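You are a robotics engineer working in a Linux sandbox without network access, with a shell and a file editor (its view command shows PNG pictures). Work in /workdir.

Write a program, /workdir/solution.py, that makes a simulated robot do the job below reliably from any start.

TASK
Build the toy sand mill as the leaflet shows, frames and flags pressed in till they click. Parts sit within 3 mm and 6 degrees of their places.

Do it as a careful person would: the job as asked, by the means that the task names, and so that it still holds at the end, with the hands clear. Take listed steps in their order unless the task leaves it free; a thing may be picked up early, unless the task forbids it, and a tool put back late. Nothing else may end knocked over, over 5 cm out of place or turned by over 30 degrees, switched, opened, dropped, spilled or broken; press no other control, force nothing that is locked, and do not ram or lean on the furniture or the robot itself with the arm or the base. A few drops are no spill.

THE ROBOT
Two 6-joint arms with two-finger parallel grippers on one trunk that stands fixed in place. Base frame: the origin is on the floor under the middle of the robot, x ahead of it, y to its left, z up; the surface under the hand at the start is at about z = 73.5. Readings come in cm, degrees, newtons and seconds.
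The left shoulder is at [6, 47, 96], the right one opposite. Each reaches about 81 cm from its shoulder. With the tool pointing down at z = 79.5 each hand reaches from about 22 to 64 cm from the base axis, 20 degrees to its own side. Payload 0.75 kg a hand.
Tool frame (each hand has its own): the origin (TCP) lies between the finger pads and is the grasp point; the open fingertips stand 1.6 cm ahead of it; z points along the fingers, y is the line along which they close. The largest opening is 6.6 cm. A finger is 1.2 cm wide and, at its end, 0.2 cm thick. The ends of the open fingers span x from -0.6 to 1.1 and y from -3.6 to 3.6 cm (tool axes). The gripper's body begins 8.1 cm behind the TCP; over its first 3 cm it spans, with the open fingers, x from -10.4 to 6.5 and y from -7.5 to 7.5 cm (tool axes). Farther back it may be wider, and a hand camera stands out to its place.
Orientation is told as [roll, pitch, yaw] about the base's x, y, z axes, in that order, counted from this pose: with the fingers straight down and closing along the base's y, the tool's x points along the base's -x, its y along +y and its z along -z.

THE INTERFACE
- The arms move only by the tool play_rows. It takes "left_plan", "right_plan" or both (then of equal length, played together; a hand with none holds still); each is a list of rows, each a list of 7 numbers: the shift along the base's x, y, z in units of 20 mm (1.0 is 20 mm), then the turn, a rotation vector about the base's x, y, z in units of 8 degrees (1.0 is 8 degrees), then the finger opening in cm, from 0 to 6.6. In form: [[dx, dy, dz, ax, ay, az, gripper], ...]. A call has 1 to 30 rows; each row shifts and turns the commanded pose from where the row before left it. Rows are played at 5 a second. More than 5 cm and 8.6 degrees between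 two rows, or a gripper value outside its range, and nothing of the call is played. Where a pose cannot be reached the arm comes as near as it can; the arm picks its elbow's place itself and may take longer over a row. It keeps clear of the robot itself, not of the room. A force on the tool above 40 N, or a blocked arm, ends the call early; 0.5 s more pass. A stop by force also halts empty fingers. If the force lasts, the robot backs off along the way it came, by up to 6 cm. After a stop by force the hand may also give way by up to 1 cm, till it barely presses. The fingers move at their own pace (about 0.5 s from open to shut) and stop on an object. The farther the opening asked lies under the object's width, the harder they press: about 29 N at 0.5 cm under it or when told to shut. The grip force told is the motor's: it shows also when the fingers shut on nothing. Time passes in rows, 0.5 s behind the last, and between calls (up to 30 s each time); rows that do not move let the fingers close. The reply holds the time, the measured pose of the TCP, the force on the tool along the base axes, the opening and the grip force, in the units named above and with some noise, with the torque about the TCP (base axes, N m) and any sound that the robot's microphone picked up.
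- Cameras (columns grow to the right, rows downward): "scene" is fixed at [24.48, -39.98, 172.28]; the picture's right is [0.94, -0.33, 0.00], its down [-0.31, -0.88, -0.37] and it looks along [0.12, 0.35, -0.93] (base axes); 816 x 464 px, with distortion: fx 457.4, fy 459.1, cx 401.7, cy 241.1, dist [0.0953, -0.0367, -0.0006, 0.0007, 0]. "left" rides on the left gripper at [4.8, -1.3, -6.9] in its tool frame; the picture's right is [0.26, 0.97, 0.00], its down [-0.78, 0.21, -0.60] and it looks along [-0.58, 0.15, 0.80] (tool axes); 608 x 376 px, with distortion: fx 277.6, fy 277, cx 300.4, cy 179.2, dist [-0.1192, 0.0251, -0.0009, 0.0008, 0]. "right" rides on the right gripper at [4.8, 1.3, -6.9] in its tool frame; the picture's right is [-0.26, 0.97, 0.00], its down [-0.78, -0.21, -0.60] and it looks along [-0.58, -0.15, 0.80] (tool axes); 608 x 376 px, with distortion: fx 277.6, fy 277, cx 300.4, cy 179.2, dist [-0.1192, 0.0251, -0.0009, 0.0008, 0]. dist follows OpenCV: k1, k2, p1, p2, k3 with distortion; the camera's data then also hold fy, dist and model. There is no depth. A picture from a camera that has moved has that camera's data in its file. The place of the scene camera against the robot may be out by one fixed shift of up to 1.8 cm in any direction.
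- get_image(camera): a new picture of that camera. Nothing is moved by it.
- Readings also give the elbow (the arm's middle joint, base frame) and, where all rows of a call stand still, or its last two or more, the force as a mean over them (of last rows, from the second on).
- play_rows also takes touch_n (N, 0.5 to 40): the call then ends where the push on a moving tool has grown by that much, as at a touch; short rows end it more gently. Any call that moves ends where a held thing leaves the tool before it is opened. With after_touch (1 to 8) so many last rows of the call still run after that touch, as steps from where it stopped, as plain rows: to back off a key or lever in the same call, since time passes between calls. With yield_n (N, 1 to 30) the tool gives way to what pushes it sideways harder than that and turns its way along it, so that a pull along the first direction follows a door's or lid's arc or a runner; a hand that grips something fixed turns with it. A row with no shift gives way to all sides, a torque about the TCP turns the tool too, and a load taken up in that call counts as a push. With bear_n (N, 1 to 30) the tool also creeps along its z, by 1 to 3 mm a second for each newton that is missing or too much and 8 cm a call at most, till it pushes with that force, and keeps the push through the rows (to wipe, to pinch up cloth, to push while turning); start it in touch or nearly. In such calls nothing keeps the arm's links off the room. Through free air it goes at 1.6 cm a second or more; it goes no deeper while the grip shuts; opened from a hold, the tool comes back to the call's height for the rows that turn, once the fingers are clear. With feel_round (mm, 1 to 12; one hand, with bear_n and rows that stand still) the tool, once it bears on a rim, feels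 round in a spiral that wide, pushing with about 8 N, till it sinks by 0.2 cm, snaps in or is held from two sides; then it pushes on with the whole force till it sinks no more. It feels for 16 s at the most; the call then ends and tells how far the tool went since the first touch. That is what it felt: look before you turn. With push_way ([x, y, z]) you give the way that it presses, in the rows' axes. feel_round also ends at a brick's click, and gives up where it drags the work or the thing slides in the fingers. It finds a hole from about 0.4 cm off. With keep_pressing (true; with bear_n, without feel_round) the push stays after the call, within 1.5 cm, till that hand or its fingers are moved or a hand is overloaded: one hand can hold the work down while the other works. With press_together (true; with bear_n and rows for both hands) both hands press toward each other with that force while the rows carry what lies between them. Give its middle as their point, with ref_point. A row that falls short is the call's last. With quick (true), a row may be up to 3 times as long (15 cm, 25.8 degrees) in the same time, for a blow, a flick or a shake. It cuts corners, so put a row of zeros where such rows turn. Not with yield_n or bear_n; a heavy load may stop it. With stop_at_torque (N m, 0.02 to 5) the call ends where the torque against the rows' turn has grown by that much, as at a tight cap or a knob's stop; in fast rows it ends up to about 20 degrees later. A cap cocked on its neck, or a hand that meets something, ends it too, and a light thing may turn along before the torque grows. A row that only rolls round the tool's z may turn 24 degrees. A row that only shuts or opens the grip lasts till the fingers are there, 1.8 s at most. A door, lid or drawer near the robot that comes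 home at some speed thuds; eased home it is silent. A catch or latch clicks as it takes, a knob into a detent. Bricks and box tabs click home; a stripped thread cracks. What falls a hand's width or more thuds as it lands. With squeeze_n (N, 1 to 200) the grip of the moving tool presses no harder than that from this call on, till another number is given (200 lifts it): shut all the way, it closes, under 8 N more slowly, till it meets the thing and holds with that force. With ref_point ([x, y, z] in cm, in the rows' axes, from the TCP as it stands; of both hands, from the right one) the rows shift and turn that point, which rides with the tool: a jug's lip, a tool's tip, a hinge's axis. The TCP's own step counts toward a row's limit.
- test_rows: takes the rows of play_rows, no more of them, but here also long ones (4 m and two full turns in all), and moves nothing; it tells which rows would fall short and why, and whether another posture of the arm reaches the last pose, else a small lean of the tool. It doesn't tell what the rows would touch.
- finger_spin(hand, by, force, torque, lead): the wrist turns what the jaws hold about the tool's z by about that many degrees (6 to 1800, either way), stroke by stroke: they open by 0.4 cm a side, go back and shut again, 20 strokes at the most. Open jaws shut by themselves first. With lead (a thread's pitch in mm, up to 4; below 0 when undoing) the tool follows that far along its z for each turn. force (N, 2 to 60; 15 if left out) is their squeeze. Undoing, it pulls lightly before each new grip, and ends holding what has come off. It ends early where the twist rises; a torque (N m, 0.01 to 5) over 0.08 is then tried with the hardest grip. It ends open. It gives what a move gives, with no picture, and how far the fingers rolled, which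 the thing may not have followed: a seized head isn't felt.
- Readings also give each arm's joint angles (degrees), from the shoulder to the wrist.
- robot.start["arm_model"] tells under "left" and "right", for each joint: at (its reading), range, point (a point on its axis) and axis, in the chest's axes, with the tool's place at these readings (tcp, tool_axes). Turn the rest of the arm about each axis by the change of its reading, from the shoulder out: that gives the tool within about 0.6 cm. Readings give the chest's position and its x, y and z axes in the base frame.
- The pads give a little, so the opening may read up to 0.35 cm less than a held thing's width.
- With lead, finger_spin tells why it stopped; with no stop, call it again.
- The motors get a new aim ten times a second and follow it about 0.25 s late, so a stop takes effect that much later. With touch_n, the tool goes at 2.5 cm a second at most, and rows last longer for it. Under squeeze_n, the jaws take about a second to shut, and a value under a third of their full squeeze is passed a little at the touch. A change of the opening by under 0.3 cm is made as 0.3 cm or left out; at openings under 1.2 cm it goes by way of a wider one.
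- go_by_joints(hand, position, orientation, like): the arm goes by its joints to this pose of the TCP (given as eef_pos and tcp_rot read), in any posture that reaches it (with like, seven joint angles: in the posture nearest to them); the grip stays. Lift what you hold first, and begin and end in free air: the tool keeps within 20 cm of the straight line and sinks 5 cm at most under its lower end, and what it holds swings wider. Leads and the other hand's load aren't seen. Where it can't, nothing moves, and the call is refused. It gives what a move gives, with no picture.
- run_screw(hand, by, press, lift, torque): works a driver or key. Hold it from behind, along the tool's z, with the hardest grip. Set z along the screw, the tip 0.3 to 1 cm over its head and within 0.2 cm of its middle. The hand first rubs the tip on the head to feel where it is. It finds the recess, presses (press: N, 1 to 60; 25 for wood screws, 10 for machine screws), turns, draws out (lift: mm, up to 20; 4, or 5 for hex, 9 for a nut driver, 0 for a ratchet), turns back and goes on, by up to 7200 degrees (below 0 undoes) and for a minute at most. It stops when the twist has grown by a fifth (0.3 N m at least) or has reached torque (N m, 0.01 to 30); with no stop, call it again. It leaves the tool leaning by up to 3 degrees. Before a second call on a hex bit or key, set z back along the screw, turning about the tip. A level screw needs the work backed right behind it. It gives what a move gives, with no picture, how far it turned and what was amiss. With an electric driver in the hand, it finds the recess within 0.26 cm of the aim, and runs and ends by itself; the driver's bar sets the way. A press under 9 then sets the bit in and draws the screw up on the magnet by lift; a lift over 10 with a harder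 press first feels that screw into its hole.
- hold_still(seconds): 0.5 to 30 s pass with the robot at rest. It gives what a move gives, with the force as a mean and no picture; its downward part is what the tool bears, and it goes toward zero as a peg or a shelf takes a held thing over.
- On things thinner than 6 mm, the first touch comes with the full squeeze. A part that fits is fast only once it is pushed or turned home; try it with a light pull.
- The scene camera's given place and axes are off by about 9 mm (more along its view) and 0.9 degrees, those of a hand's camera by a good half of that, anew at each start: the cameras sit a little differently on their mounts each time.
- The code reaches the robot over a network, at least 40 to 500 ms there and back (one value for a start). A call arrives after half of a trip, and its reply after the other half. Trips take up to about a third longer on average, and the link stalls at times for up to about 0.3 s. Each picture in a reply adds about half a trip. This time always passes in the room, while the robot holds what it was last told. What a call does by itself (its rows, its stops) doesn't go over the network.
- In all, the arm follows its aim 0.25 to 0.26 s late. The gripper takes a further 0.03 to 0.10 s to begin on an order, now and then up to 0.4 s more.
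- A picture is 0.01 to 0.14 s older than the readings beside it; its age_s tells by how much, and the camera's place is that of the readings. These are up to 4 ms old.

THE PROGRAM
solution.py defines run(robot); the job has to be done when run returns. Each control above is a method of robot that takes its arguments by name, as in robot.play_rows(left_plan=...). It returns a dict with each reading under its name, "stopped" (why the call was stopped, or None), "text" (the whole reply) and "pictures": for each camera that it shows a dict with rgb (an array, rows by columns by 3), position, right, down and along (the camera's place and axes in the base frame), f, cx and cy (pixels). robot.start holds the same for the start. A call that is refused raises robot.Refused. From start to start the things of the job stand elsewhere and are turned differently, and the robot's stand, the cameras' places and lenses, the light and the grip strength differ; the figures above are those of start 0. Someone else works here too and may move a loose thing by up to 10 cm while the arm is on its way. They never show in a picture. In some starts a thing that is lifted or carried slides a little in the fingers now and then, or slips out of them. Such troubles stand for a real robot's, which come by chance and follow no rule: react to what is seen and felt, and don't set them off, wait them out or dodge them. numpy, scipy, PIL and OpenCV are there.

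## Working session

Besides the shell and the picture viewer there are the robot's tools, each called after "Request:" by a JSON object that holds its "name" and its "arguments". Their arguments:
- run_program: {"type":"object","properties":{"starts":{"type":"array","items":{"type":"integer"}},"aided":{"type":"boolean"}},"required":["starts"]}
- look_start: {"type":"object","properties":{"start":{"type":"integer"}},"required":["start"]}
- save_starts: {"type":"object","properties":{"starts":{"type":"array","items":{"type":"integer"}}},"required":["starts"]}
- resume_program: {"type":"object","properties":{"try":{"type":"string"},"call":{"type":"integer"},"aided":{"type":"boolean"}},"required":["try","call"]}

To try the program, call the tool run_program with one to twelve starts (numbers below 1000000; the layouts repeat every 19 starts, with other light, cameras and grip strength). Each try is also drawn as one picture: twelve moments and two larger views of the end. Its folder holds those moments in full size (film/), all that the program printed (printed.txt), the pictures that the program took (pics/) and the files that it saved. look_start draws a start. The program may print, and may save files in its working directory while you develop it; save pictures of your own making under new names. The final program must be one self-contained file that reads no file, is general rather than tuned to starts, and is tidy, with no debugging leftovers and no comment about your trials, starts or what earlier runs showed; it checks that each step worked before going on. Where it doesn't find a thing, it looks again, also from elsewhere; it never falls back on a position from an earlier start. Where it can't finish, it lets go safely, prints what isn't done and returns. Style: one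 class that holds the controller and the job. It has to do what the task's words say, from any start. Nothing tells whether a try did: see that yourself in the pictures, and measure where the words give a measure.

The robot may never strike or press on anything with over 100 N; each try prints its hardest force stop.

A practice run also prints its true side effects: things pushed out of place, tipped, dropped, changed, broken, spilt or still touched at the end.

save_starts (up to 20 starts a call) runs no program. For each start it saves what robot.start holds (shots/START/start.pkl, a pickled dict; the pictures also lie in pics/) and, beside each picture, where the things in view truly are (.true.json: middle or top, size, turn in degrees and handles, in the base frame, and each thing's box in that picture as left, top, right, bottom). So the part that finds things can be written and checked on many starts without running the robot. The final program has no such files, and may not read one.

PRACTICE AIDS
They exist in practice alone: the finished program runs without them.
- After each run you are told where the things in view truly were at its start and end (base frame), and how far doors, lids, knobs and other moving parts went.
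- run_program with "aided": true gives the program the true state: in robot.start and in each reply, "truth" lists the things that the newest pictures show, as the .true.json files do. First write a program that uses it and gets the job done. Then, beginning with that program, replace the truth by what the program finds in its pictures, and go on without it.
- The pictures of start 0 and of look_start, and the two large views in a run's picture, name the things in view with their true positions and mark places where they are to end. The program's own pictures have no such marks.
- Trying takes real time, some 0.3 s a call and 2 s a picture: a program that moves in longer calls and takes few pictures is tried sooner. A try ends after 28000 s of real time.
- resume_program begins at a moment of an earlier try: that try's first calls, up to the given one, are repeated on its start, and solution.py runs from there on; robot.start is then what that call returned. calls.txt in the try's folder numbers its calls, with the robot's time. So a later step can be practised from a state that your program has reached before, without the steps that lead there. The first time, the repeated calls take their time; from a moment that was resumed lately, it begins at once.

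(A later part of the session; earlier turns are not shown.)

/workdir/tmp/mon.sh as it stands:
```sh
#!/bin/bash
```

View /workdir/tmp/m.png

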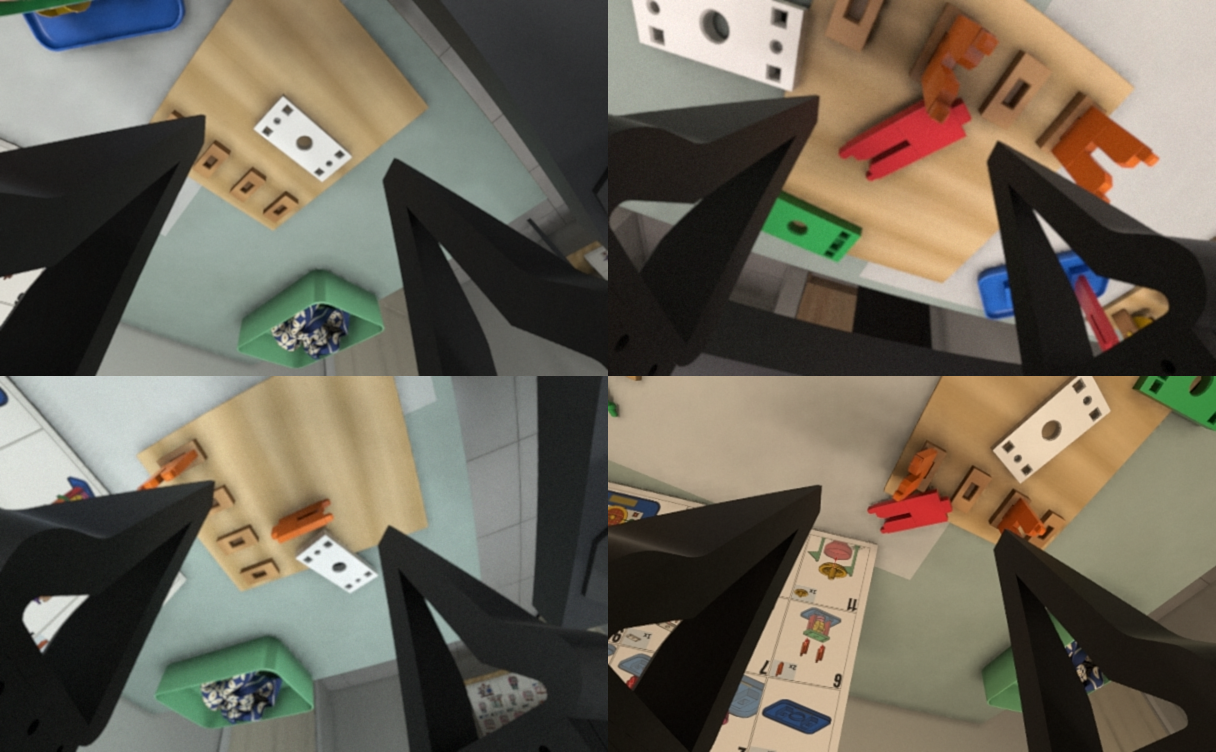

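```bash
cd /workdir && pkill -f mon.sh; mkdir -p tmp/src_v8 && cp src/* tmp/src_v8/ && wc src/* && cat build.sh && cat src/g_robot.py | head -420
```

```text
   80   293  2235 src/a_geom.py
  105   749  4832 src/b_kin.py
   92   526  4323 src/c_mesh.py
   52   333  2307 src/cc_hand.py
  237  1642 11269 src/d_parts.py
  308  2078 16603 src/e_vision.py
  215  1592 12106 src/f_search.py
  820  5343 45188 src/g_robot.py
 1909 12556 98863 total
#!/bin/bash
# build.sh [tail]: concatenates the sources; with a tail, a development version
cd /workdir; cat $(ls src/*.py | LC_ALL=C sort) > solution.py
if [ -n "$1" ]; then cat devtools.py devwrap.py $1 >> solution.py; fi
python -c "import ast;ast.parse(open('solution.py').read())" && wc -l solution.py
# --------------------------------------------------------------------------------- controller

ROW = np.array([2.0, 2, 2, 8, 8, 8])                        # One unit of each number of a row.
SPRING = np.array([200.0, 246, 170, 90, 90, 60])            # Each joint's stiffness in N m per radian.
SIGHT = {hand: unit(np.array([-0.45, -0.12 * side, 0.885])) for hand, side in SIDE.items()}   # Between the fingers.

# Where the left hand looks to see its half of the table, and how it is turned: x, y, yaw, tilt.
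SURVEY = (43, 22, 0, -5), (47, -2, -60, 8), (42, 20, -100, -5), (38, 38, -10, -10), (55, 27, 0, 0), (42, 30, 70, 0)
MIDDLE = -4.0       # The y of the line between the two halves.
SLACK, LEAST_SLACK = 1.2, 0.7       # How much wider than a part the fingers open.
HANDS_APART = 4.5   # The room that the two hands leave between them.
HOVER = 0.08        # How high over its seat a part is centred.
PLAY = 0.12         # How far a part can be shifted on what it sits on.
# How far beside its place a part is aimed, try after try, and which way, counted from that to the shoulder.
AIMS = (0.03, 0), (0.1, 0), (0.03, 0), (0.14, 70), (0.14, -70), (0.17, 0), (0.1, 180)
TRIES = 9           # How often a part is taken up at most.


class MillBuilder:
    """Drives the two arms and builds the mill with them."""

    def __init__(self, robot):
        self.robot, self.mishaps = robot, (RuntimeError, ValueError, cv2.error, robot.Refused)
        self.arms = {hand: self.new_arm(hand) for hand in SIDE}
        self.things, self.basin, self.boards = [], None, []
        self.snaps = self.pops = 0      # How often a part was heard to snap in, and to pop out again.
        self.bad_poses = []     # Where the hands were when something went wrong with the part in work.
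        self.take_in(robot.start)

    # ------------------------------------------------------------------------------ readings

    @staticmethod
    def told_tool(reply, hand):
        rotation = Rotation.from_euler("xyz", reply[hand + "_tcp_rot"], degrees=True).as_matrix()
        return pose(reply[hand + "_eef_pos"], rotation @ DOWN)

    @staticmethod
    def told_camera(picture):
        axes = np.array([picture["right"], picture["down"], picture["along"]]).T
        return pose(picture["position"], Rotation.from_matrix(axes).as_matrix())

    def new_arm(self, hand):
        """An arm's state.  `bias` is what its true joint angles have more than the readings."""
        tool, picture = self.told_tool(self.robot.start, hand), self.robot.start["pictures"][hand]
        mount = inv(tool) @ self.told_camera(picture)
        return SimpleNamespace(
            hand=hand, command=tool, opening=WIDEST, bias=np.zeros(6),
            told_mount=mount, mount=mount, white=white_of(picture["rgb"]))

    def set_joints(self, arm, told):
        arm.q = inverse(arm.hand, told) + arm.bias
        arm.pose = forward(arm.hand, arm.q)

    def take_in(self, reply):
        self.reply = reply
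        heard = " ".join(line for line in reply["text"].split("\n") if line.startswith("heard"))
        self.snaps += heard.count("snap") + heard.count("click")
        self.pops += heard.count("pop")
        for hand, arm in self.arms.items():
            self.set_joints(arm, self.told_tool(reply, hand))
            arm.width = reply[hand + "_width"]

    def look(self, arm, picture=None):
        """A view from this arm's camera."""
        picture = picture or self.robot.get_image(camera=arm.hand)["pictures"][arm.hand]
        self.set_joints(arm, self.told_camera(picture) @ inv(arm.told_mount))
        view = make_view(picture, arm.white, arm.pose @ arm.mount)
        view.arm, view.readings = arm, arm.q - arm.bias
        add_hands(view, arm.hand, {hand: each.pose for hand, each in self.arms.items()},
                  {hand: each.width for hand, each in self.arms.items()})
        return view

    # -------------------------------------------------------------------------------- motion

    @staticmethod
    def command_for(arm, q, way=0.0):
        """The pose to ask for so that the joints, which move the given way, end at these angles."""
        return forward(arm.hand, np.clip(q - arm.bias - lag(q - arm.bias, way), *JOINT_RANGE))

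    def play(self, arm, commands):
        """Plays a list of commanded poses, one a row."""
        rows = []
        for command in commands:
            step = offset(arm.command, command)
            count = int(max(norm(step[:3]) / 4.9, norm(step[3:]) / 8.5)) + 1
            rows += [[*(step / count / ROW).tolist(), float(arm.opening)]] * count
            arm.command = command
        for first in range(0, len(rows), 30):
            self.take_in(self.robot.play_rows(**{arm.hand + "_plan": rows[first:first + 30]}))
            why = self.reply["stopped"] or "out of reach" in self.reply["text"] and "out of reach"
            if why:
                self.reset_command(arm)
                raise RuntimeError(f"the {arm.hand} arm stopped short: {why}")

    def reset_command(self, arm):
        """Commands an arm to stay where it is, so that its command is known again."""
        arm.command = self.command_for(arm, arm.q)
        angles = Rotation.from_matrix(arm.command[:3, :3] @ DOWN).as_euler("xyz", degrees=True)
        with suppress(self.robot.Refused):
            self.take_in(self.robot.go_by_joints(hand=arm.hand, position=arm.command[:3, 3].tolist(),
                                                 orientation=angles.tolist(), like=self.reply[arm.hand + "_joint angles"]))

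    def glide(self, arm, stops, step, rest=0):
        """Moves the joints through these stops, `step` cm a row, and lets them rest for some rows."""
        path = joint_path(arm.hand, [arm.q, *stops], step)
        commands = [self.command_for(arm, b, b - a) for a, b in zip([arm.q] * 2 + path, path)]
        self.play(arm, commands + commands[-1:] * rest)

    def set_fingers(self, arm, opening):
        arm.opening = min(opening, WIDEST)
        self.play(arm, [arm.command] * 2)

    # ---------------------------------------------------------------------- finding things

    def fit_mount(self, arm, picture):
        """Finds where the camera truly sits on the hand, from the outlines of the fingers."""
        view = self.look(arm, picture)
        view.pose, view.unsure, view.screens = arm.mount, 0 * view.unsure, []
        fingers = SimpleNamespace(mesh=finger_mesh(arm.width, (3.4, 0)), colour="black", core=None)
        loosen(view, 0.5, 0.4)
        fit([view], [thing(fingers, pose())], (30, 20, 12, 7, 5, 3, 2, 2))
        arm.mount = view.pose

    @staticmethod
    def aimed(arm, point, yaw, tilt, distance):
        """The tool pose from which the camera sees a point between the fingers."""
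        return pose(point, attitude(yaw, tilt)) @ pose(-arm.mount[:3, 3] - distance * SIGHT[arm.hand])

    def survey_poses(self, arm):
        side = SIDE[arm.hand]
        return [self.aimed(arm, (x, MIDDLE - side * (y - MIDDLE), TABLE), -side * yaw, tilt, 39) for x, y, yaw, tilt in SURVEY]

    def calibrate(self, views):
        """Finds the errors of the joints' readings, from the boards and the basin, which lie still and level."""
        (near, right), (far, left) = TABLE_TOP
        regions = {"basin": TABLE_TOP, "frame board": ((near, MIDDLE), (far, left)), "wheel board": ((near, right), (far, MIDDLE))}
        finds = [(view, search([view], KINDS[name], [], region)) for view in views for name, region in regions.items()]
        finds = [(view, find) for view, find in finds if find and find.merit > 0.3]
        if {find.kind.name for _, find in finds} != set(regions):
            raise RuntimeError("the basin and the two boards were not all found")
        sightings = [(view, list(regions).index(find.kind.name), inv(view.pose) @ find.pose,
                      np.linalg.cholesky(np.linalg.inv(4 * find.spread + np.diag([0.02] * 3 + [0.09] * 3))).T)
                     for view, find in finds]

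        def unpack(numbers):
            return (dict(zip(SIDE, numbers[:12].reshape(2, 6))),
                    [pose((x, y, TABLE), turn(yaw * Z)) for x, y, yaw in numbers[12:].reshape(3, 3)])

        def errors(numbers):
            biases, places = unpack(numbers)
            result = [numbers[:12] / 2.5]
            for view, index, relative, weight in sightings:
                seen = forward(view.arm.hand, view.readings + biases[view.arm.hand]) @ view.arm.mount @ relative
                result.append(weight @ offset(nearest_twin(KINDS["basin"], seen, places[index]), places[index]))
            return np.concatenate(result)

        best = [max((find for _, find in finds if find.kind.name == name), key=lambda find: find.merit) for name in regions]
        numbers = np.r_[np.zeros(12), np.ravel([(*find.pose[:2, 3], heading(find.pose[:, 0])) for find in best])]
        for loss in ("soft_l1", "cauchy"):
            numbers = least_squares(errors, numbers, loss=loss, f_scale=2.0, max_nfev=25).x
        biases, places = unpack(numbers)
        for hand, arm in self.arms.items():
            arm.bias = biases[hand]
        for view in views:
            view.pose = forward(view.arm.hand, view.readings + view.arm.bias) @ view.arm.mount
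        self.things = [thing(KINDS[name], place) for name, place in zip(regions, places)]
        self.basin, *self.boards = self.things
        self.take_in(self.reply)

    def survey(self):
        """Looks the table over with both hands and finds every part."""
        views = []
        for hand, arm in self.arms.items():
            self.fit_mount(arm, self.robot.start["pictures"][hand])
            views.append(self.look(arm, self.robot.start["pictures"][hand]))
            self.reset_command(arm)
        for hand, arm in self.arms.items():
            self.park(self.arms[OTHER[hand]])
            for tool in self.survey_poses(arm):
                self.travel(arm, tool)
                views.append(self.look(arm))
        self.calibrate(views)
        self.read_label(views)
        for name, _, _ in LEAFLET:
            for _ in range(1 + KINDS[name].clicks):
                part = search(views[2:], KINDS[name], self.things)
                if convincing(part):
                    self.things.append(part)

    def read_label(self, views):
        """Turns the basin's axes so that its label, which is not blue, is at -y."""
        strip = np.linspace((-2.5, -4.2, 0.4), (2.5, -4.2, 0.4), 12)
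        yellow = np.zeros(2)
        for view in views:
            pixels = pixels_of(view, apply(self.basin.pose, [strip, strip * (1, -1, 1)]))
            colours = sample(view.image, pixels)
            yellow += (in_picture(view, pixels) & (colours[..., 0] - colours[..., 2] > 0.12)).sum(1)
        if yellow[1] > yellow[0]:
            self.basin.pose = self.basin.pose @ self.basin.kind.twins[1]

    def others(self, part):
        return [each for each in self.things if each is not part]

    def group(self, base):
        """A base and all that is set into it."""
        return [each for each in self.things if base is each or base is each.base]

    def vantage(self, arm, point, yaw, distance):
        """A free pose from which the hand sees a point from above, turned about as asked, or None."""
        tree, options = self.obstacles(), []
        for more, tilt, farther in product(range(-180, 180, 15), (-10, 0, 12, 25), (0, 2, 4, 9, 15)):
            tool = self.aimed(arm, point, yaw + more, tilt, distance + farther)
            q = posture(arm.hand, tool)
            if q is not None and tool[2, 3] > TABLE + 12.5:
                options.append((strain(q) + abs(more) / 40 + abs(tilt) / 15 + farther / 4, q, tool))
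        options.sort(key=lambda option: option[0])
        return next((tool for _, q, tool in options if self.room(arm_balls(arm.hand, q, WIDEST), tree) > 2), None)

    def find(self, its_kind, near=None, known=None):
        """Looks for a part that is none of the known things: around a point first, then all over the table."""
        arms = [arm for arm in self.arms.values() if not self.load_of(arm)]
        stops = [(arm, tool) for arm in arms for tool in self.survey_poses(arm)]
        if near is not None:
            arms.sort(key=lambda arm: norm(near - SHOULDER[arm.hand]))
            point = np.r_[near[:2], TABLE + 1]
            stops[:0] = [(arm, self.vantage(arm, point, heading(point - SHOULDER[arm.hand]) + more, 34))
                         for arm in arms for more in (0, 70, -70)]
        views, tree = [], self.obstacles()
        for arm, tool in stops:
            if tool is None or self.room(arm_balls(arm.hand, inverse(arm.hand, tool), WIDEST), tree) < 1:
                continue
            arm.opening = WIDEST
            self.travel(arm, tool)
            views = views[-2:] + [self.look(arm)]
            part = search(views, its_kind, known or self.things) if len(views) > 1 else None
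            if convincing(part):
                return part
        raise RuntimeError(f"no {its_kind.name} was found")

    def find_again(self, part):
        """Looks for a part, or for the basin with all that is in it, that is not where it was."""
        known = [each for each in self.others(part) if each.base is not part]
        found = self.find(part.kind, middle_of(part), known)
        part.pose, part.base, part.lost = nearest_twin(part.kind, found.pose, place_of(part)), None, False

    @staticmethod
    def lose(part, why):
        attach(part, None)
        part.lost = True
        raise RuntimeError(f"the {part.kind.name} {why}")

    # ------------------------------------------------------------------------ keeping clear

    def load_of(self, arm):
        return next((part for part in self.things if part.base is arm), None)

    def floor(self, points, inset=-0.15):
        """Height of the table or of a board under each point."""
        return TABLE + BOARD * np.any([off_board(board, points) < -inset for board in self.boards], 0)

    def middle(self):
        return np.mean([board.pose[:3, 3] for board in self.boards], 0)

    def near_edge(self):
        """The x from which on there is surely table under a part."""
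        return self.middle()[0] - BOARD_HALF[0] + 1.5

    def obstacles(self, without=None, extra=()):
        """Points of all that stands on the table and on the boards, ready to be asked for the nearest."""
        standing = [each for each in self.others(without) if not (each.base and each.base.hand)]
        points = np.vstack([0 * Z] + [apply(place_of(each), each.kind.cloud) for each in (*standing, *extra)])
        return cKDTree(points[np.abs(points[:, 2] - self.floor(points) + 0.4) > 0.65], balanced_tree=False)

    def room(self, balls, tree):
        """The room that a hand has beyond what it needs.  The fingertips may touch the floor."""
        centres, radius, need = balls[:, :3], balls[:, 3], balls[:, 4]
        beside = tree.query(centres, eps=0.1, distance_upper_bound=7.5)[0]
        if self.boards:
            beside = np.minimum(beside, off_the_clutter(centres - self.middle()))
        return (np.minimum(beside, centres[:, 2] - self.floor(centres) + 0.6) - radius - need).min()

    def other_arm(self, arm):
        other = self.arms[OTHER[arm.hand]]
        return arm_balls(other.hand, other.q, other.width)

    def route(self, arm, tool):
        """The lowest way to a pose over all that stands between: joint stops, and whether it is clear."""
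        hand, tree, load = arm.hand, self.obstacles(), self.load_of(arm)
        its_balls, width = self.other_arm(arm), max(arm.width, arm.opening)
        points = load and apply(load.pose, thinned(load.kind.cloud, 1.2))
        end, best = inverse(hand, tool), None
        if overstretched(end):
            raise RuntimeError(f"the {hand} arm does not reach that far")
        for more in (None, 0, 3, 6, 10, 14, 19, 25):
            top = max(arm.pose[2, 3], tool[2, 3]) + (more or 0)
            stops = [inverse(hand, raised(hand, p, top - p[2, 3])) for p in (arm.pose, tool) if top > p[2, 3] + 0.5]
            stops = [np.clip(q, JOINT_LOW, JOINT_HIGH) for q in stops if more is not None] + [end]
            balls = [arm_balls(hand, q, width, points) for q in [arm.q] + joint_path(hand, [arm.q] + stops, 2.5)]
            gaps = np.array([gap_between(each, its_balls) for each in balls])
            spare = np.array([self.room(each, tree) for each in balls])
            gone = np.cumsum([0] + [norm(b - a, axis=1).mean() for a, b in zip(balls, balls[1:])])
            need = np.minimum(np.minimum(spare[0] + 0.25 * gone, spare[-1] + 0.25 * (gone[-1] - gone)) - 0.5, 2.0)
            margin = min((spare - need).min(), (gaps.min() + 1 - min(HANDS_APART, gaps[0])) / 2)
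            if margin > -0.1:
                return stops, True
            if not best or margin > best[0] + 0.1:
                best = margin, stops
        return best[1], False

    def travel(self, arm, tool):
        """Takes a hand to a pose in free air.  The other one, if it is empty, makes way where it has to."""
        stops, clear = self.route(arm, tool)
        other = self.arms[OTHER[arm.hand]]
        close = gap_between(arm_balls(arm.hand, arm.q, arm.width), self.other_arm(arm)) < HANDS_APART - 1.5
        if (close or not clear) and not self.load_of(other) and norm(offset(other.pose, self.parked(other))[:3]) > 3:
            with suppress(RuntimeError):
                self.glide(other, self.route(other, self.parked(other))[0], 3.0)
            stops, _ = self.route(arm, tool)
        self.glide(arm, stops, 2.2 if self.load_of(arm) else 3.5)
        if norm(offset(arm.pose, tool)[:3]) > 0.35:
            self.reset_command(arm)

    @staticmethod
    def parked(arm):
        return pose((32, -38 * SIDE[arm.hand], 103), attitude(18 * SIDE[arm.hand]))

    def park(self, arm):
        self.travel(arm, self.parked(arm))

    # ---------------------------------------------------------------------------- fine moves

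    def nudge(self, arm, tool, point):
        """One short step toward a pose.  What counts most is a point given in the tool's axes.  Returns what is left."""
        here, there = arm.pose @ pose(point), tool @ pose(point)
        weight = np.array([50, 50, 30, 3, 3, 4])
        slope = np.vstack([weight[:, None] * jacobian(arm.hand, arm.q, here[:3, 3]), 1.4 * np.eye(6)])
        limits = tuple(JOINT_RANGE + arm.bias + lag(arm.q, 0.0) - arm.q)
        way = lsq_linear(slope, np.r_[weight * offset(here, there), np.zeros(6)], limits, "bvls").x
        self.glide(arm, [arm.q + way], 0.7, 1)
        return offset(arm.pose @ pose(point), there)

    def settle(self, arm, tool, point, tolerance, tries=5):
        """Steps till the point is within the tolerance and the hand is straight.  Where the joints stick, it aims beyond."""
        beyond, last = 0 * Z, 0 * Z
        for _ in range(tries):
            error = self.nudge(arm, moved(tool, beyond), point)
            aside = (error[:3] - beyond) * (1, 1, 0)
            if norm(aside) < tolerance and abs(error[2]) < 0.25 and norm(error[3:]) < 1:
                break
            stuck = norm(aside - last) < 0.5 * norm(last)
            beyond, last = np.clip(beyond + 0.8 * aside, -0.25, 0.25) * stuck, aside

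    def lift(self, arm, by, step=0.5):
        """Moves the hand straight from where it is."""
        count = int(norm(by) / 1.5) + 1
        stops = [inverse(arm.hand, moved(arm.pose, by * (k + 1) / count)) for k in range(count)]
        if any(map(overstretched, stops)):
            stops = [inverse(arm.hand, raised(arm.hand, arm.pose, by[2]))]
        self.glide(arm, stops, step)

    def push(self, arm, q, point, force, rows=3):
        """Winds up the soft joints so that, at these angles, a point presses with this force and no other."""
        slope = jacobian(arm.hand, q, point)[:3]
        wind = np.degrees(np.degrees(slope.T @ force) / 100 / SPRING)
        start, end = inverse(arm.hand, arm.command), inverse(arm.hand, self.command_for(arm, q + wind, wind))
        self.play(arm, [forward(arm.hand, each) for each in np.linspace(start, end, rows + 1)[1:]])

    # ------------------------------------------------------------------------------ planning

    @staticmethod
    def site(its_pose, base=None, supports=()):
        """A place for a part, in the axes of its base."""
        return SimpleNamespace(pose=its_pose, base=base, supports=supports)

    @staticmethod
    def site_pose(site):
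        """Where a site is now, following the parts on which it lies."""
        shifts = [offset(site.pose, each.pose @ inv(each.seat) @ site.pose) for each in site.supports if each.kind.axis is None]
        shifts += [np.r_[apply(each.pose, apply(inv(each.seat), site.pose[:3, 3])) - site.pose[:3, 3], 0 * Z]
                   for each in site.supports if each.kind.axis is Z]
        return carrier_of(site) @ moved(site.pose, *np.mean(shifts or [np.zeros(6)], 0).reshape(2, 3))

    def way_in(self, part, site, hand):
        """The shifts from a site through which a hand brings a part: from above and from its own side.

        The funnel and the sieve come down beside the mill and go in level, under a pennant.
        """
        along, across = carrier_of(site)[:3, :2].T
        inward = unit((SHOULDER[hand] - self.site_pose(site)[:3, 3]) * (1, 1, 0))
        sideways = np.cross(Z, inward)
        lead = 0.8 * inward + np.copysign(0.65, sideways @ along) * sideways
        way = [1.6 * lead + 2.2 * Z, 1.1 * lead + 0.9 * Z]
        if site.base is self.basin and part.kind.name in ("funnel", "sieve"):
            beside = along + np.copysign(3.2, across @ inward) * across
            way = [beside + 4.5 * Z, beside + 0.55 * Z, 0.55 * beside + 0.4 * Z]
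        return np.array(way + [0.55 * lead + 0.38 * Z]) + part.kind.entry * Z

    def sunk(self, points, inset=-0.15):
        """How far the lowest of these points is under the floor."""
        return (self.floor(points, inset) - points[:, 2]).max()

    def grounded(self, part):
        """The place of a loose part.  If it lies on its side, a small error of its height is taken out."""
        depth = self.sunk(apply(part.pose, part.kind.cloud), 0.5)
        return moved(part.pose, depth * Z) if abs(depth) < 0.7 and part.pose[2, 2] < 0.9 else part.pose

    def hold_option(self, hand, tool, width, way):
        """What a tool pose and its way cost the arm, with the joint angles along it."""
        if tool[2, 2] > -0.3 or abs(tool[2, 1]) > 0.65 or posture(hand, tool) is None:
            return np.inf, tool, ()
        rise = max(self.sunk(apply(tool, fingertips(width))), 0)
        joints = [posture(hand, moved(tool, shift)) for shift in (rise * Z, *way)]
        cost = max(map(strain, joints)) + 2 * (1 + tool[2, 2]) + 12 * tool[2, 1] ** 2 + (6 * rise if rise < 0.4 else np.inf)
        cost += 40 * max(tool[2, 2] + 0.58, 0) + 60 * tool[2, 1] ** 4 + 1.5 * max(2.5 - off_the_body(moved(tool, way[0])), 0)
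        cost += sum(4 * (norm(offset(tool, bad).reshape(2, 3), axis=1) < (8, 20)).all() for bad in self.bad_poses)
        return cost, tool, joints

    def holds(self, part, place, ways, slack, grips=None, least=-0.2):
        """The hands and grips that can hold a part in this place and along each hand's way, with cost and tool pose."""
        place = levelled(part.kind, place)
```

```bash
cd /workdir && sed -n 420,820p src/g_robot.py
```

```text
        place = levelled(part.kind, place)
        tree, around, found = self.obstacles(part, [thing(part.kind, place)]), self.obstacles(part), {}
        hands = [hand for hand in ways if norm(place[:3, 3] - SHOULDER[hand]) < 82]
        twins = [pose()] if part is self.basin else part.kind.twins
        for hand, each in product(hands, grips or part.kind.grips):
            width, best = min(each.width + slack, WIDEST), np.inf
            options = [self.hold_option(hand, place @ twin @ each.tool, width, ways[hand]) for twin in twins]
            for cost, tool, joints in sorted(options, key=lambda option: option[0]):
                if cost >= best:
                    break
                spare = self.room(arm_balls(hand, joints[0], width), tree)
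                for q in joints[1:] if spare > least else ():
                    spare = min(spare, self.room(arm_balls(hand, q, each.width), around))
                cost += 14 * max(0.4 - spare, 0) ** 2
                if spare > least and cost < best:
                    best, found[hand, id(each)] = cost, SimpleNamespace(cost=cost + each.cost / 2, tool=tool, grip=each)
        return found

    def site_holds(self, part, site):
        """The same for a site.  Into the mill a flag goes only by its pennant."""
        ways, in_mill = {hand: self.way_in(part, site, hand)[:-1] for hand in SIDE}, site.base is self.basin
        grips = [each for each in part.kind.grips if in_mill and each.width == PENNANT]
        return self.holds(part, self.site_pose(site), ways, LEAST_SLACK if in_mill else SLACK, grips)

    @staticmethod
    def link(here, there):
        """The cheapest hold that two places have in common, and its cost."""
        return min(((here[key].cost + there[key].cost, key) for key in here if key in there), default=(np.inf, None))

    def free_spots(self, part):
        """Level spots with room around them, the best first, each with the height of its floor."""
        spots = np.array([(x, y, TABLE + 2) for x in np.arange(max(self.near_edge(), 27), 51) for y in range(-56, 48)])
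        room = np.min([self.obstacles(part).query(spots)[0], off_the_clutter(spots - self.middle()) - 6,
                       norm(spots[:, :2], axis=1) - 28], 0).clip(max=10)
        for board in self.boards:
            room[np.abs(off_board(board, spots)) < 0.5 * (part.kind.mesh.high - part.kind.mesh.low).max()] = 0
        shoulder = min(SHOULDER.values(), key=lambda each: norm(each - middle_of(part)))
        merit = room - 0.4 * np.maximum(np.abs(norm((spots - shoulder)[:, :2], axis=1) - 40) - 6, 0)
        merit -= 0.04 * norm(spots - middle_of(part), axis=1)
        for _ in range(4):
            spot = spots[merit.argmax()]
            merit[norm(spots - spot, axis=1) < 8] = -np.inf
            yield np.r_[spot[:2], self.floor(spot[None])]

    def stopovers(self, part):
        """Batches of places where a part can be put down to be taken anew: in its stands, then on free spots."""
        its_kind, tree = part.kind, self.obstacles(part)
        board, stands, yaws = {"flag": (1, FLAG_STANDS, range(0, 360, 45)), "funnel": (1, [FUNNEL_STAND], [0]),
                               "frame": (0, FRAME_STANDS, [90])}.get(its_kind.name.split()[-1], (0, (), ()))
        board = self.boards[board]
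        yield [self.site(pose(stand, turn(yaw * Z)), board) for stand in stands for yaw in yaws
               if tree.query(apply(board.pose, stand + 1.5 * Z))[0] > 1.3]
        places = [place for rest, place in resting_poses(its_kind, 45) if rest or not stands]
        for spot in self.free_spots(part):
            yield [self.site(moved(place, spot - np.r_[apply(place, its_kind.mesh.middle)[:2], TABLE]))
                   for place in places]

    def plan(self, part, goal):
        """The next move of a part toward a site: the arm, the grip, the tool pose and where it goes first."""
        here = self.holds(part, self.grounded(part), dict.fromkeys(SIDE, [2.5 * Z]), SLACK)
        here = here or self.holds(part, self.grounded(part), dict.fromkeys(SIDE, [2.5 * Z]), LEAST_SLACK, least=-0.4)
        ends = [SimpleNamespace(site=goal, holds=self.site_holds(part, goal), cost=0.0)]

        def cheapest(start):
            return min(((self.link(start, end.holds)[0] + end.cost, k) for k, end in enumerate(ends)))

        for batch in self.stopovers(part) if here and part is not self.basin else ():
            if cheapest(here)[0] < 14 + 10 * (len(ends) > 1):
                break
            stops = [SimpleNamespace(site=site, holds=self.site_holds(part, site), cost=np.inf) for site in batch]
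            ends += stops
            for stop in ends[1:] * 2:
                stop.cost = min(stop.cost, cheapest(stop.holds)[0] + 4)
        cost, best = cheapest(here)
        if cost == np.inf:
            self.lose(part, "cannot be taken to its place from where it seems to lie")
        key = self.link(here, ends[best].holds)[1]
        return self.arms[key[0]], here[key].grip, here[key].tool, ends[best].site

    # ------------------------------------------------------------------------------- picking

    def spot(self, part, view):
        """Finds a loose part in a close view, where it was or nearby."""
        others, middle = self.others(part), middle_of(part)
        shift = shift_to_fit(view, [part], middle, 1.2)
        finds = [thing(part.kind, moved(part.pose, shift)) for _ in range(2)]
        for find, reaches in zip(finds, ((10, 6, 4, 3, 2), (4, 4, 3, 2))):
            refine(find, [view], others, reaches)
        best = max(finds, key=likelihood)
        rival = search([view], part.kind, others, middle[:2] + [[-12], [12]])
        if rival and likelihood(rival) > 1.25 * likelihood(best):
            best = rival
        if best.merit < 0.28:
            self.lose(part, "is not where it was")
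        part.pose = nearest_twin(part.kind, best.pose, part.pose)

    def come_near(self, part, goal):
        """Plans a move and looks at the part from close by, anew if that shows it elsewhere."""
        for _ in range(3):
            arm, hold, tool, site = self.plan(part, goal)
            planned, middle, yaw = part.pose, middle_of(part), heading(tool[:, 1]) - 90
            yaw += np.copysign(30, wrap(heading(middle - SHOULDER[arm.hand]) - yaw))
            vantage, arm.opening = self.vantage(arm, middle, yaw, 19), WIDEST
            self.travel(arm, raised(arm.hand, tool, 10) if vantage is None else vantage)
            view = self.look(arm)
            self.spot(part, view)
            in_reach = posture(arm.hand, self.grasp(part, hold, tool)) is not None
            if in_reach and (misfit(part.kind, part.pose, planned) < (2, 20)).all():
                arm.hold = hold
                return arm, tool, site, view
        return self.lose(part, "looks different each time")

    @staticmethod
    def grasp(part, hold, planned):
        """The tool pose for a grip that is most like the planned one.

        The fingers are set side by side if they nearly are, but on a thin pole they stay as planned.
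        """
        tool = nearest_twin(part.kind, part.pose, planned @ inv(hold.tool)) @ hold.tool
        tips, closing, slope = tool @ pose(FINGERTIP * Z), tool[:3, 1], planned[2, 1] * (hold.width < 1)
        if abs(closing[2] - slope) < 0.35:
            tips = moved(tips, vector=swing(closing, unit(closing * (1, 1, 0)) * np.sqrt(1 - slope ** 2) + slope * Z))
        return tips @ pose(-FINGERTIP * Z)

    def opening_for(self, arm, q, part):
        """How far the fingers open around a part at these joint angles: less where there is little room."""
        wide, narrow = np.clip(arm.hold.width + np.array([SLACK, LEAST_SLACK]), (2.2, 0), WIDEST)
        rooms = [self.room(arm_balls(arm.hand, q, width), self.obstacles(part)) for width in (wide, narrow)]
        return wide if rooms[0] > min(0.1, rooms[1] - 0.1) else narrow

    def pick(self, part, goal):
        """Takes a part up.  Returns the arm and the site that the grip was chosen for."""
        in_mill = part.base is self.basin
        attach(part, None)
        arm, tool, site, view = self.come_near(part, goal)
        hold, tip = arm.hold, FINGERTIP * Z
        arm.opening = min(hold.width + 3, WIDEST)
        self.travel(arm, raised(arm.hand, self.grasp(part, hold, tool) @ pose(-2.2 * Z), 2.6))
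        refine(part, [view, self.look(arm)], self.others(part))
        if part.last_score < 0.28:
            self.lose(part, "is no longer where it was")
        tool = self.grasp(part, hold, tool)
        if overstretched(inverse(arm.hand, tool)):
            raise RuntimeError(f"the {part.kind.name} is too far off for this grip")
        arm.opening = self.opening_for(arm, inverse(arm.hand, tool), part)
        self.settle(arm, raised(arm.hand, tool, 3.4 if part.kind.name.endswith("frame") else 2.2), tip, 0.25)
        for height in (1.3, 0.6, 0, 0):
            error = self.nudge(arm, moved(tool, height * Z), tip)
            if error[2] < -0.7:
                self.lift(arm, 2.5 * Z)
                self.lose(part, "is in the way of the fingers")
            if not height and norm(error[:3]) < 0.13:
                break
        self.set_fingers(arm, arm.hold.width + 0.3)
        arm.opening = 0.0
        self.play(arm, [self.command_for(arm, arm.q)] * 3)
        if not self.holding(arm):
            self.lose(part, "was not caught by the fingers")
        attach(part, arm)
        self.square_up(arm)
        if not in_mill:
            part.origin = place_of(part)
        axis = place_of(part)[:3, 2]
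        up = axis if axis[2] > 0.98 and part.kind.axis is not X else Z
        self.lift(arm, (part.kind.entry + (0.3 if in_mill else 1.5)) * up)
        if not self.holding(arm):
            self.lose(part, "slipped out of the fingers")
        fit_held(part, self.look(arm))
        return arm, site

    def square_up(self, arm):
        part = self.load_of(arm)
        if part and arm.hold.width == PENNANT:
            part.pose = squared(part.pose, Y)

    @staticmethod
    def holding(arm):
        return arm.opening == 0 and abs(arm.width - arm.hold.width) < 0.42 and arm.width > 0.02

    # ------------------------------------------------------------------------------- placing

    def post_helper(self, worker, part, tools):
        """Takes the other hand to where it sees the work from the side.  Returns it, or None if there is no such pose."""
        helper, tree, options = self.arms[OTHER[worker.hand]], self.obstacles(), []
        joints = [worker.q] + [inverse(worker.hand, tool) for tool in (*tools, moved(tools[0], 4.5 * Z))]
        busy = np.vstack([arm_balls(worker.hand, q, worker.width) for q in joints])
        place = tools[0] @ part.pose
        own = heading(place[:3, 3] - (tools[0] @ worker.mount)[:3, 3])
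        for yaw, tilt, distance in product(range(0, 360, 15), (20, 30, 40), (21, 25, 29, 34)):
            tool = self.aimed(helper, place[:3, 3], yaw, tilt, distance)
            q = posture(helper.hand, tool)
            if q is not None:
                cost = strain(q) + 2 * np.cos(np.radians(yaw - own)) ** 2 + distance / 5 - tilt / 20
                options.append((cost + norm(q - helper.q) / 150, q, tool))
        helper.opening = WIDEST
        for _, q, tool in sorted(options, key=lambda option: option[0]):
            balls = arm_balls(helper.hand, q, WIDEST)
            if gap_between(balls, busy) > HANDS_APART and self.room(balls, tree) > 2 and self.route(helper, tool)[1]:
                with suppress(RuntimeError):
                    self.travel(helper, tool)
                return helper
        return None

    def sight(self, arm, helper, part, base):
        """Fits a part, and the base with all that is in it, to a view from each hand."""
        views = [self.look(each) for each in (helper, arm) if each]
        fit_site(views, base, [each for each in self.group(base) if each is not part], part)
        if part.base is arm and part.score < 0.45:
            fit_held(part, views[-1])
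        self.square_up(arm)
        if base is self.basin and max(base.score, views[-1].score) < 0.3:
            self.lose(base, "is not where it was")

    def place(self, arm, part, site):
        """Sets the held part into a site, presses it home, lets go and looks whether it sits."""
        its_kind, base, way = part.kind, site.base, self.way_in(part, site, arm.hand)
        grip_now = SimpleNamespace(tool=inv(part.pose), width=arm.hold.width, cost=0.0)
        found = self.holds(part, self.site_pose(site), {arm.hand: way[:-1]}, LEAST_SLACK, [grip_now], -0.7)
        if not found:
            raise RuntimeError(f"the {its_kind.name} sits in the fingers so that it cannot be put in")
        wanted = found[arm.hand, id(grip_now)].tool @ part.pose

        def tool_at(shift):
            return moved(nearest_twin(its_kind, self.site_pose(site), wanted), shift) @ inv(part.pose)

        click = its_kind.clicks and base is self.basin
        if norm(offset(place_of(part), wanted)[:2]) < 1.2:
            way = way[[-1, -1]]
        self.travel(arm, tool_at(way[0]))
        helper = base and self.post_helper(arm, part, [tool_at(0 * Z), tool_at(way[1])])
        back = unit((SHOULDER[arm.hand] - wanted[:3, 3]) * (1, 1, 0))
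        for aside in (size * turn(by * Z) @ back for size, by in AIMS):
            for shift in way[1:]:
                if base:
                    self.sight(arm, helper, part, base)
                self.settle(arm, tool_at(shift + aside), foot_of(part), 0.3, 3 if norm(shift[:2]) > 1 else 1)
            if self.lower(arm, part, tool_at(aside)) and (not click or self.press(arm, part, tool_at(aside))) or not base:
                break
            self.lift(arm, (tool_at(way[-1])[2, 3] - arm.pose[2, 3]) * Z)
            self.nudge(arm, tool_at(way[1]), 0 * Z)
        else:
            raise RuntimeError(f"the {its_kind.name} does not go in")
        if base is self.basin and not click:
            self.sight(arm, helper, part, base)
            inward = ((base.pose @ site.pose)[:3, 3] - self.site_pose(site)[:3, 3]) * (1, 1, 0)
            self.settle(arm, tool_at(min(norm(inward), PLAY) * unit(inward) + HOVER * Z), foot_of(part), 0.06, 5)
        attach(part, base)
        self.set_fingers(arm, self.opening_for(arm, arm.q, part))
        self.draw_back(arm)
        if click:
            part.pose = nearest_twin(its_kind, site.pose, part.pose)
        if base:
            self.sight(arm, helper, part, base)

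    def lower(self, arm, part, home):
        """Lowers the held part till the tool is all but home.  Says whether nothing was in the way.

        A step that falls short is tried again a little harder, since it may only be the joints that stick.
        """
        top, foot = part.kind.entry + 0.3, foot_of(part)
        self.settle(arm, moved(home, top * Z), foot, 0.075, 6)
        for level in np.linspace(top, HOVER, int(top / 0.5) + 2)[1:]:
            error = self.nudge(arm, moved(home, level * Z), foot)[:3]
            beyond = np.clip(0.7 * error, -0.25, 0.25)
            if error[2] < -0.38 and self.nudge(arm, moved(home, level * Z + beyond), foot)[2] < beyond[2] - 0.38:
                return False
        return True

    def press(self, arm, part, home):
        """Presses the held part down, harder and harder, till it clicks and all under it is fast.  Says whether it clicked.

        Where the mill gives way to one side under the push, the push leans back to the other.
        """
        snaps, point, side = self.snaps, apply(arm.pose, foot_of(part)), 0 * Z
        q = inverse(arm.hand, moved(arm.pose, min(apply(home, foot_of(part))[2] - point[2], 0) * Z))
        self.push(arm, q, point, -4 * Z)
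        start = apply(arm.pose, foot_of(part))
        for force in range(7, 20, 2):
            if self.snaps == snaps or self.missing_clicks() >= 0:
                self.push(arm, q, point, side - force * Z)
                side = np.clip(side - 15 * (apply(arm.pose, foot_of(part)) - start), -3, 3) * (1, 1, 0)
        self.push(arm, arm.q, point, 0 * Z)
        return self.snaps > snaps

    def missing_clicks(self):
        """How many of the frames and flags in the mill are not fast, by what was heard."""
        return sum(each.kind.clicks and each.seat is not None for each in self.things) - self.snaps + self.pops

    def draw_back(self, arm):
        """Takes the open fingers off the work, the way that has the most room."""
        tree, its_balls = self.obstacles(), self.other_arm(arm)

        def room_along(way):
            joints = [inverse(arm.hand, moved(arm.pose, way * distance)) for distance in (1, 2, 3, 4.5)]
            balls = [arm_balls(arm.hand, q, arm.width) for q in joints]
            rooms = [min(self.room(each, tree), gap_between(each, its_balls) / 8, 0.5) for each in balls]
            return sum(rooms) - 9 * sum(map(overstretched, joints))

        self.lift(arm, 4.5 * max((-arm.pose[:3, 2], Z, unit(Z - arm.pose[:3, 2])), key=room_along))

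    # ------------------------------------------------------------------------------- the job

    def free_hands(self):
        """After a mishap: a part that is still held goes back where it came from, and shut fingers open."""
        for arm in self.arms.values():
            part = self.load_of(arm)
            if part and self.holding(arm):
                with suppress(RuntimeError):
                    self.place(arm, part, self.site(part.origin))
            if part and self.holding(arm):
                tool = part.origin @ inv(part.pose)
                self.travel(arm, raised(arm.hand, tool, part.kind.entry + 1.5))
                self.lift(arm, offset(arm.pose, tool)[:3] + 0.4 * Z)
            if arm.opening == 0:
                if part:
                    attach(part, None)
                    part.lost = True
                self.set_fingers(arm, max(arm.width, arm.hold.width) + SLACK)
                self.draw_back(arm)

    def bring(self, part, goal):
        """Gets a part into a site, by way of stopovers if it has to, and anew after a mishap."""
        self.bad_poses = []
        for count in range(TRIES):
            try:
                self.free_hands()
                for each in (self.basin, part):
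                    if each.lost:
                        self.find_again(each)
                arm, site = self.pick(part, goal)
                self.place(arm, part, site)
                if site is goal and self.sits(part, goal, 0.24 + 0.04 * count):
                    return
            except self.mishaps as mishap:
                self.bad_poses += [arm.pose for arm in self.arms.values()]
                self.report(mishap)
        raise RuntimeError(f"the {part.kind.name} did not get to its place")

    def sits(self, part, site, limit):
        """Whether a part that was let go in the mill is seen in its place.  A wheel has more play, along its axle."""
        if site.base is not self.basin or part.kind.clicks:
            return True
        shift, rotation = misfit(part.kind, part.pose, site.pose)
        return shift < limit + 0.1 * (part.kind.axis is X) and rotation < 5

    @staticmethod
    def report(mishap):
        print(f"Trying again: {mishap}.")

    def set_basin(self):
        """Step 1: stands the basin on a free spot between the boards, where both hands reach it."""
        tree, rim = self.obstacles(self.basin), thinned(self.basin.kind.cloud, 1.0)
        nearest = max(35, self.near_edge())

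        def merit(place):
            points, (x, y) = apply(place, rim), place[:2, 3]
            room = min(tree.query(points)[0].min(), *(off_board(board, points).min() for board in self.boards))
            return 3 * min(room, 1.3) + min(room, 2.5) - 0.2 * abs(y - MIDDLE) - 0.3 * x

        places = [pose((nearest + x, MIDDLE + y, TABLE), turn(-45 * Z)) for x in range(8) for y in np.arange(-12, 12, 0.5)]
        self.bring(self.basin, self.site(max(places, key=merit)))

    def steps(self):
        """The leaflet's further steps, as a kind, a place in the basin and what it sits on."""
        away = np.sign(self.basin.pose[:3, 0] @ (self.basin.pose[:3, 3] - SHOULDER["left"]))
        for name, height, support in LEAFLET:
            first = SPAN * (1 if name == "flag" else away)
            for x in (first, -first) if KINDS[name].clicks else (0,):
                yield KINDS[name], pose((x, 0, height)), support

    def do_step(self, its_kind, seat, support):
        if not any(each.kind is its_kind and each.seat is None for each in self.things):
            self.things.append(self.find(its_kind))
        part = next(each for each in self.things if each.kind is its_kind and each.seat is None)
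        supports = [each for each in self.things if each.kind.name == support and each.seat is not None]
        self.bring(part, self.site(seat, self.basin, supports))
        part.seat, part.pose = seat, nearest_twin(its_kind, part.pose, seat)

    def build(self):
        """Does the job and ends with the hands clear.  If a step fails for good, it says what is left."""
        left = ["basin"] + [name for name, _, _ in LEAFLET for _ in range(1 + KINDS[name].clicks)]
        try:
            self.survey()
            self.set_basin()
            left.pop(0)
            for step in self.steps():
                self.do_step(*step)
                left.pop(0)
        except self.mishaps as why:
            print(f"Stopped: {why}.  Not in place: {', '.join(left)}.")
        if self.missing_clicks() > 0:
            print("Not done: a frame or a flag has popped loose again.")
        with suppress(*self.mishaps):
            self.free_hands()
        for arm in self.arms.values():
            with suppress(*self.mishaps):
                self.park(arm)


def run(robot):
    MillBuilder(robot).build()
```

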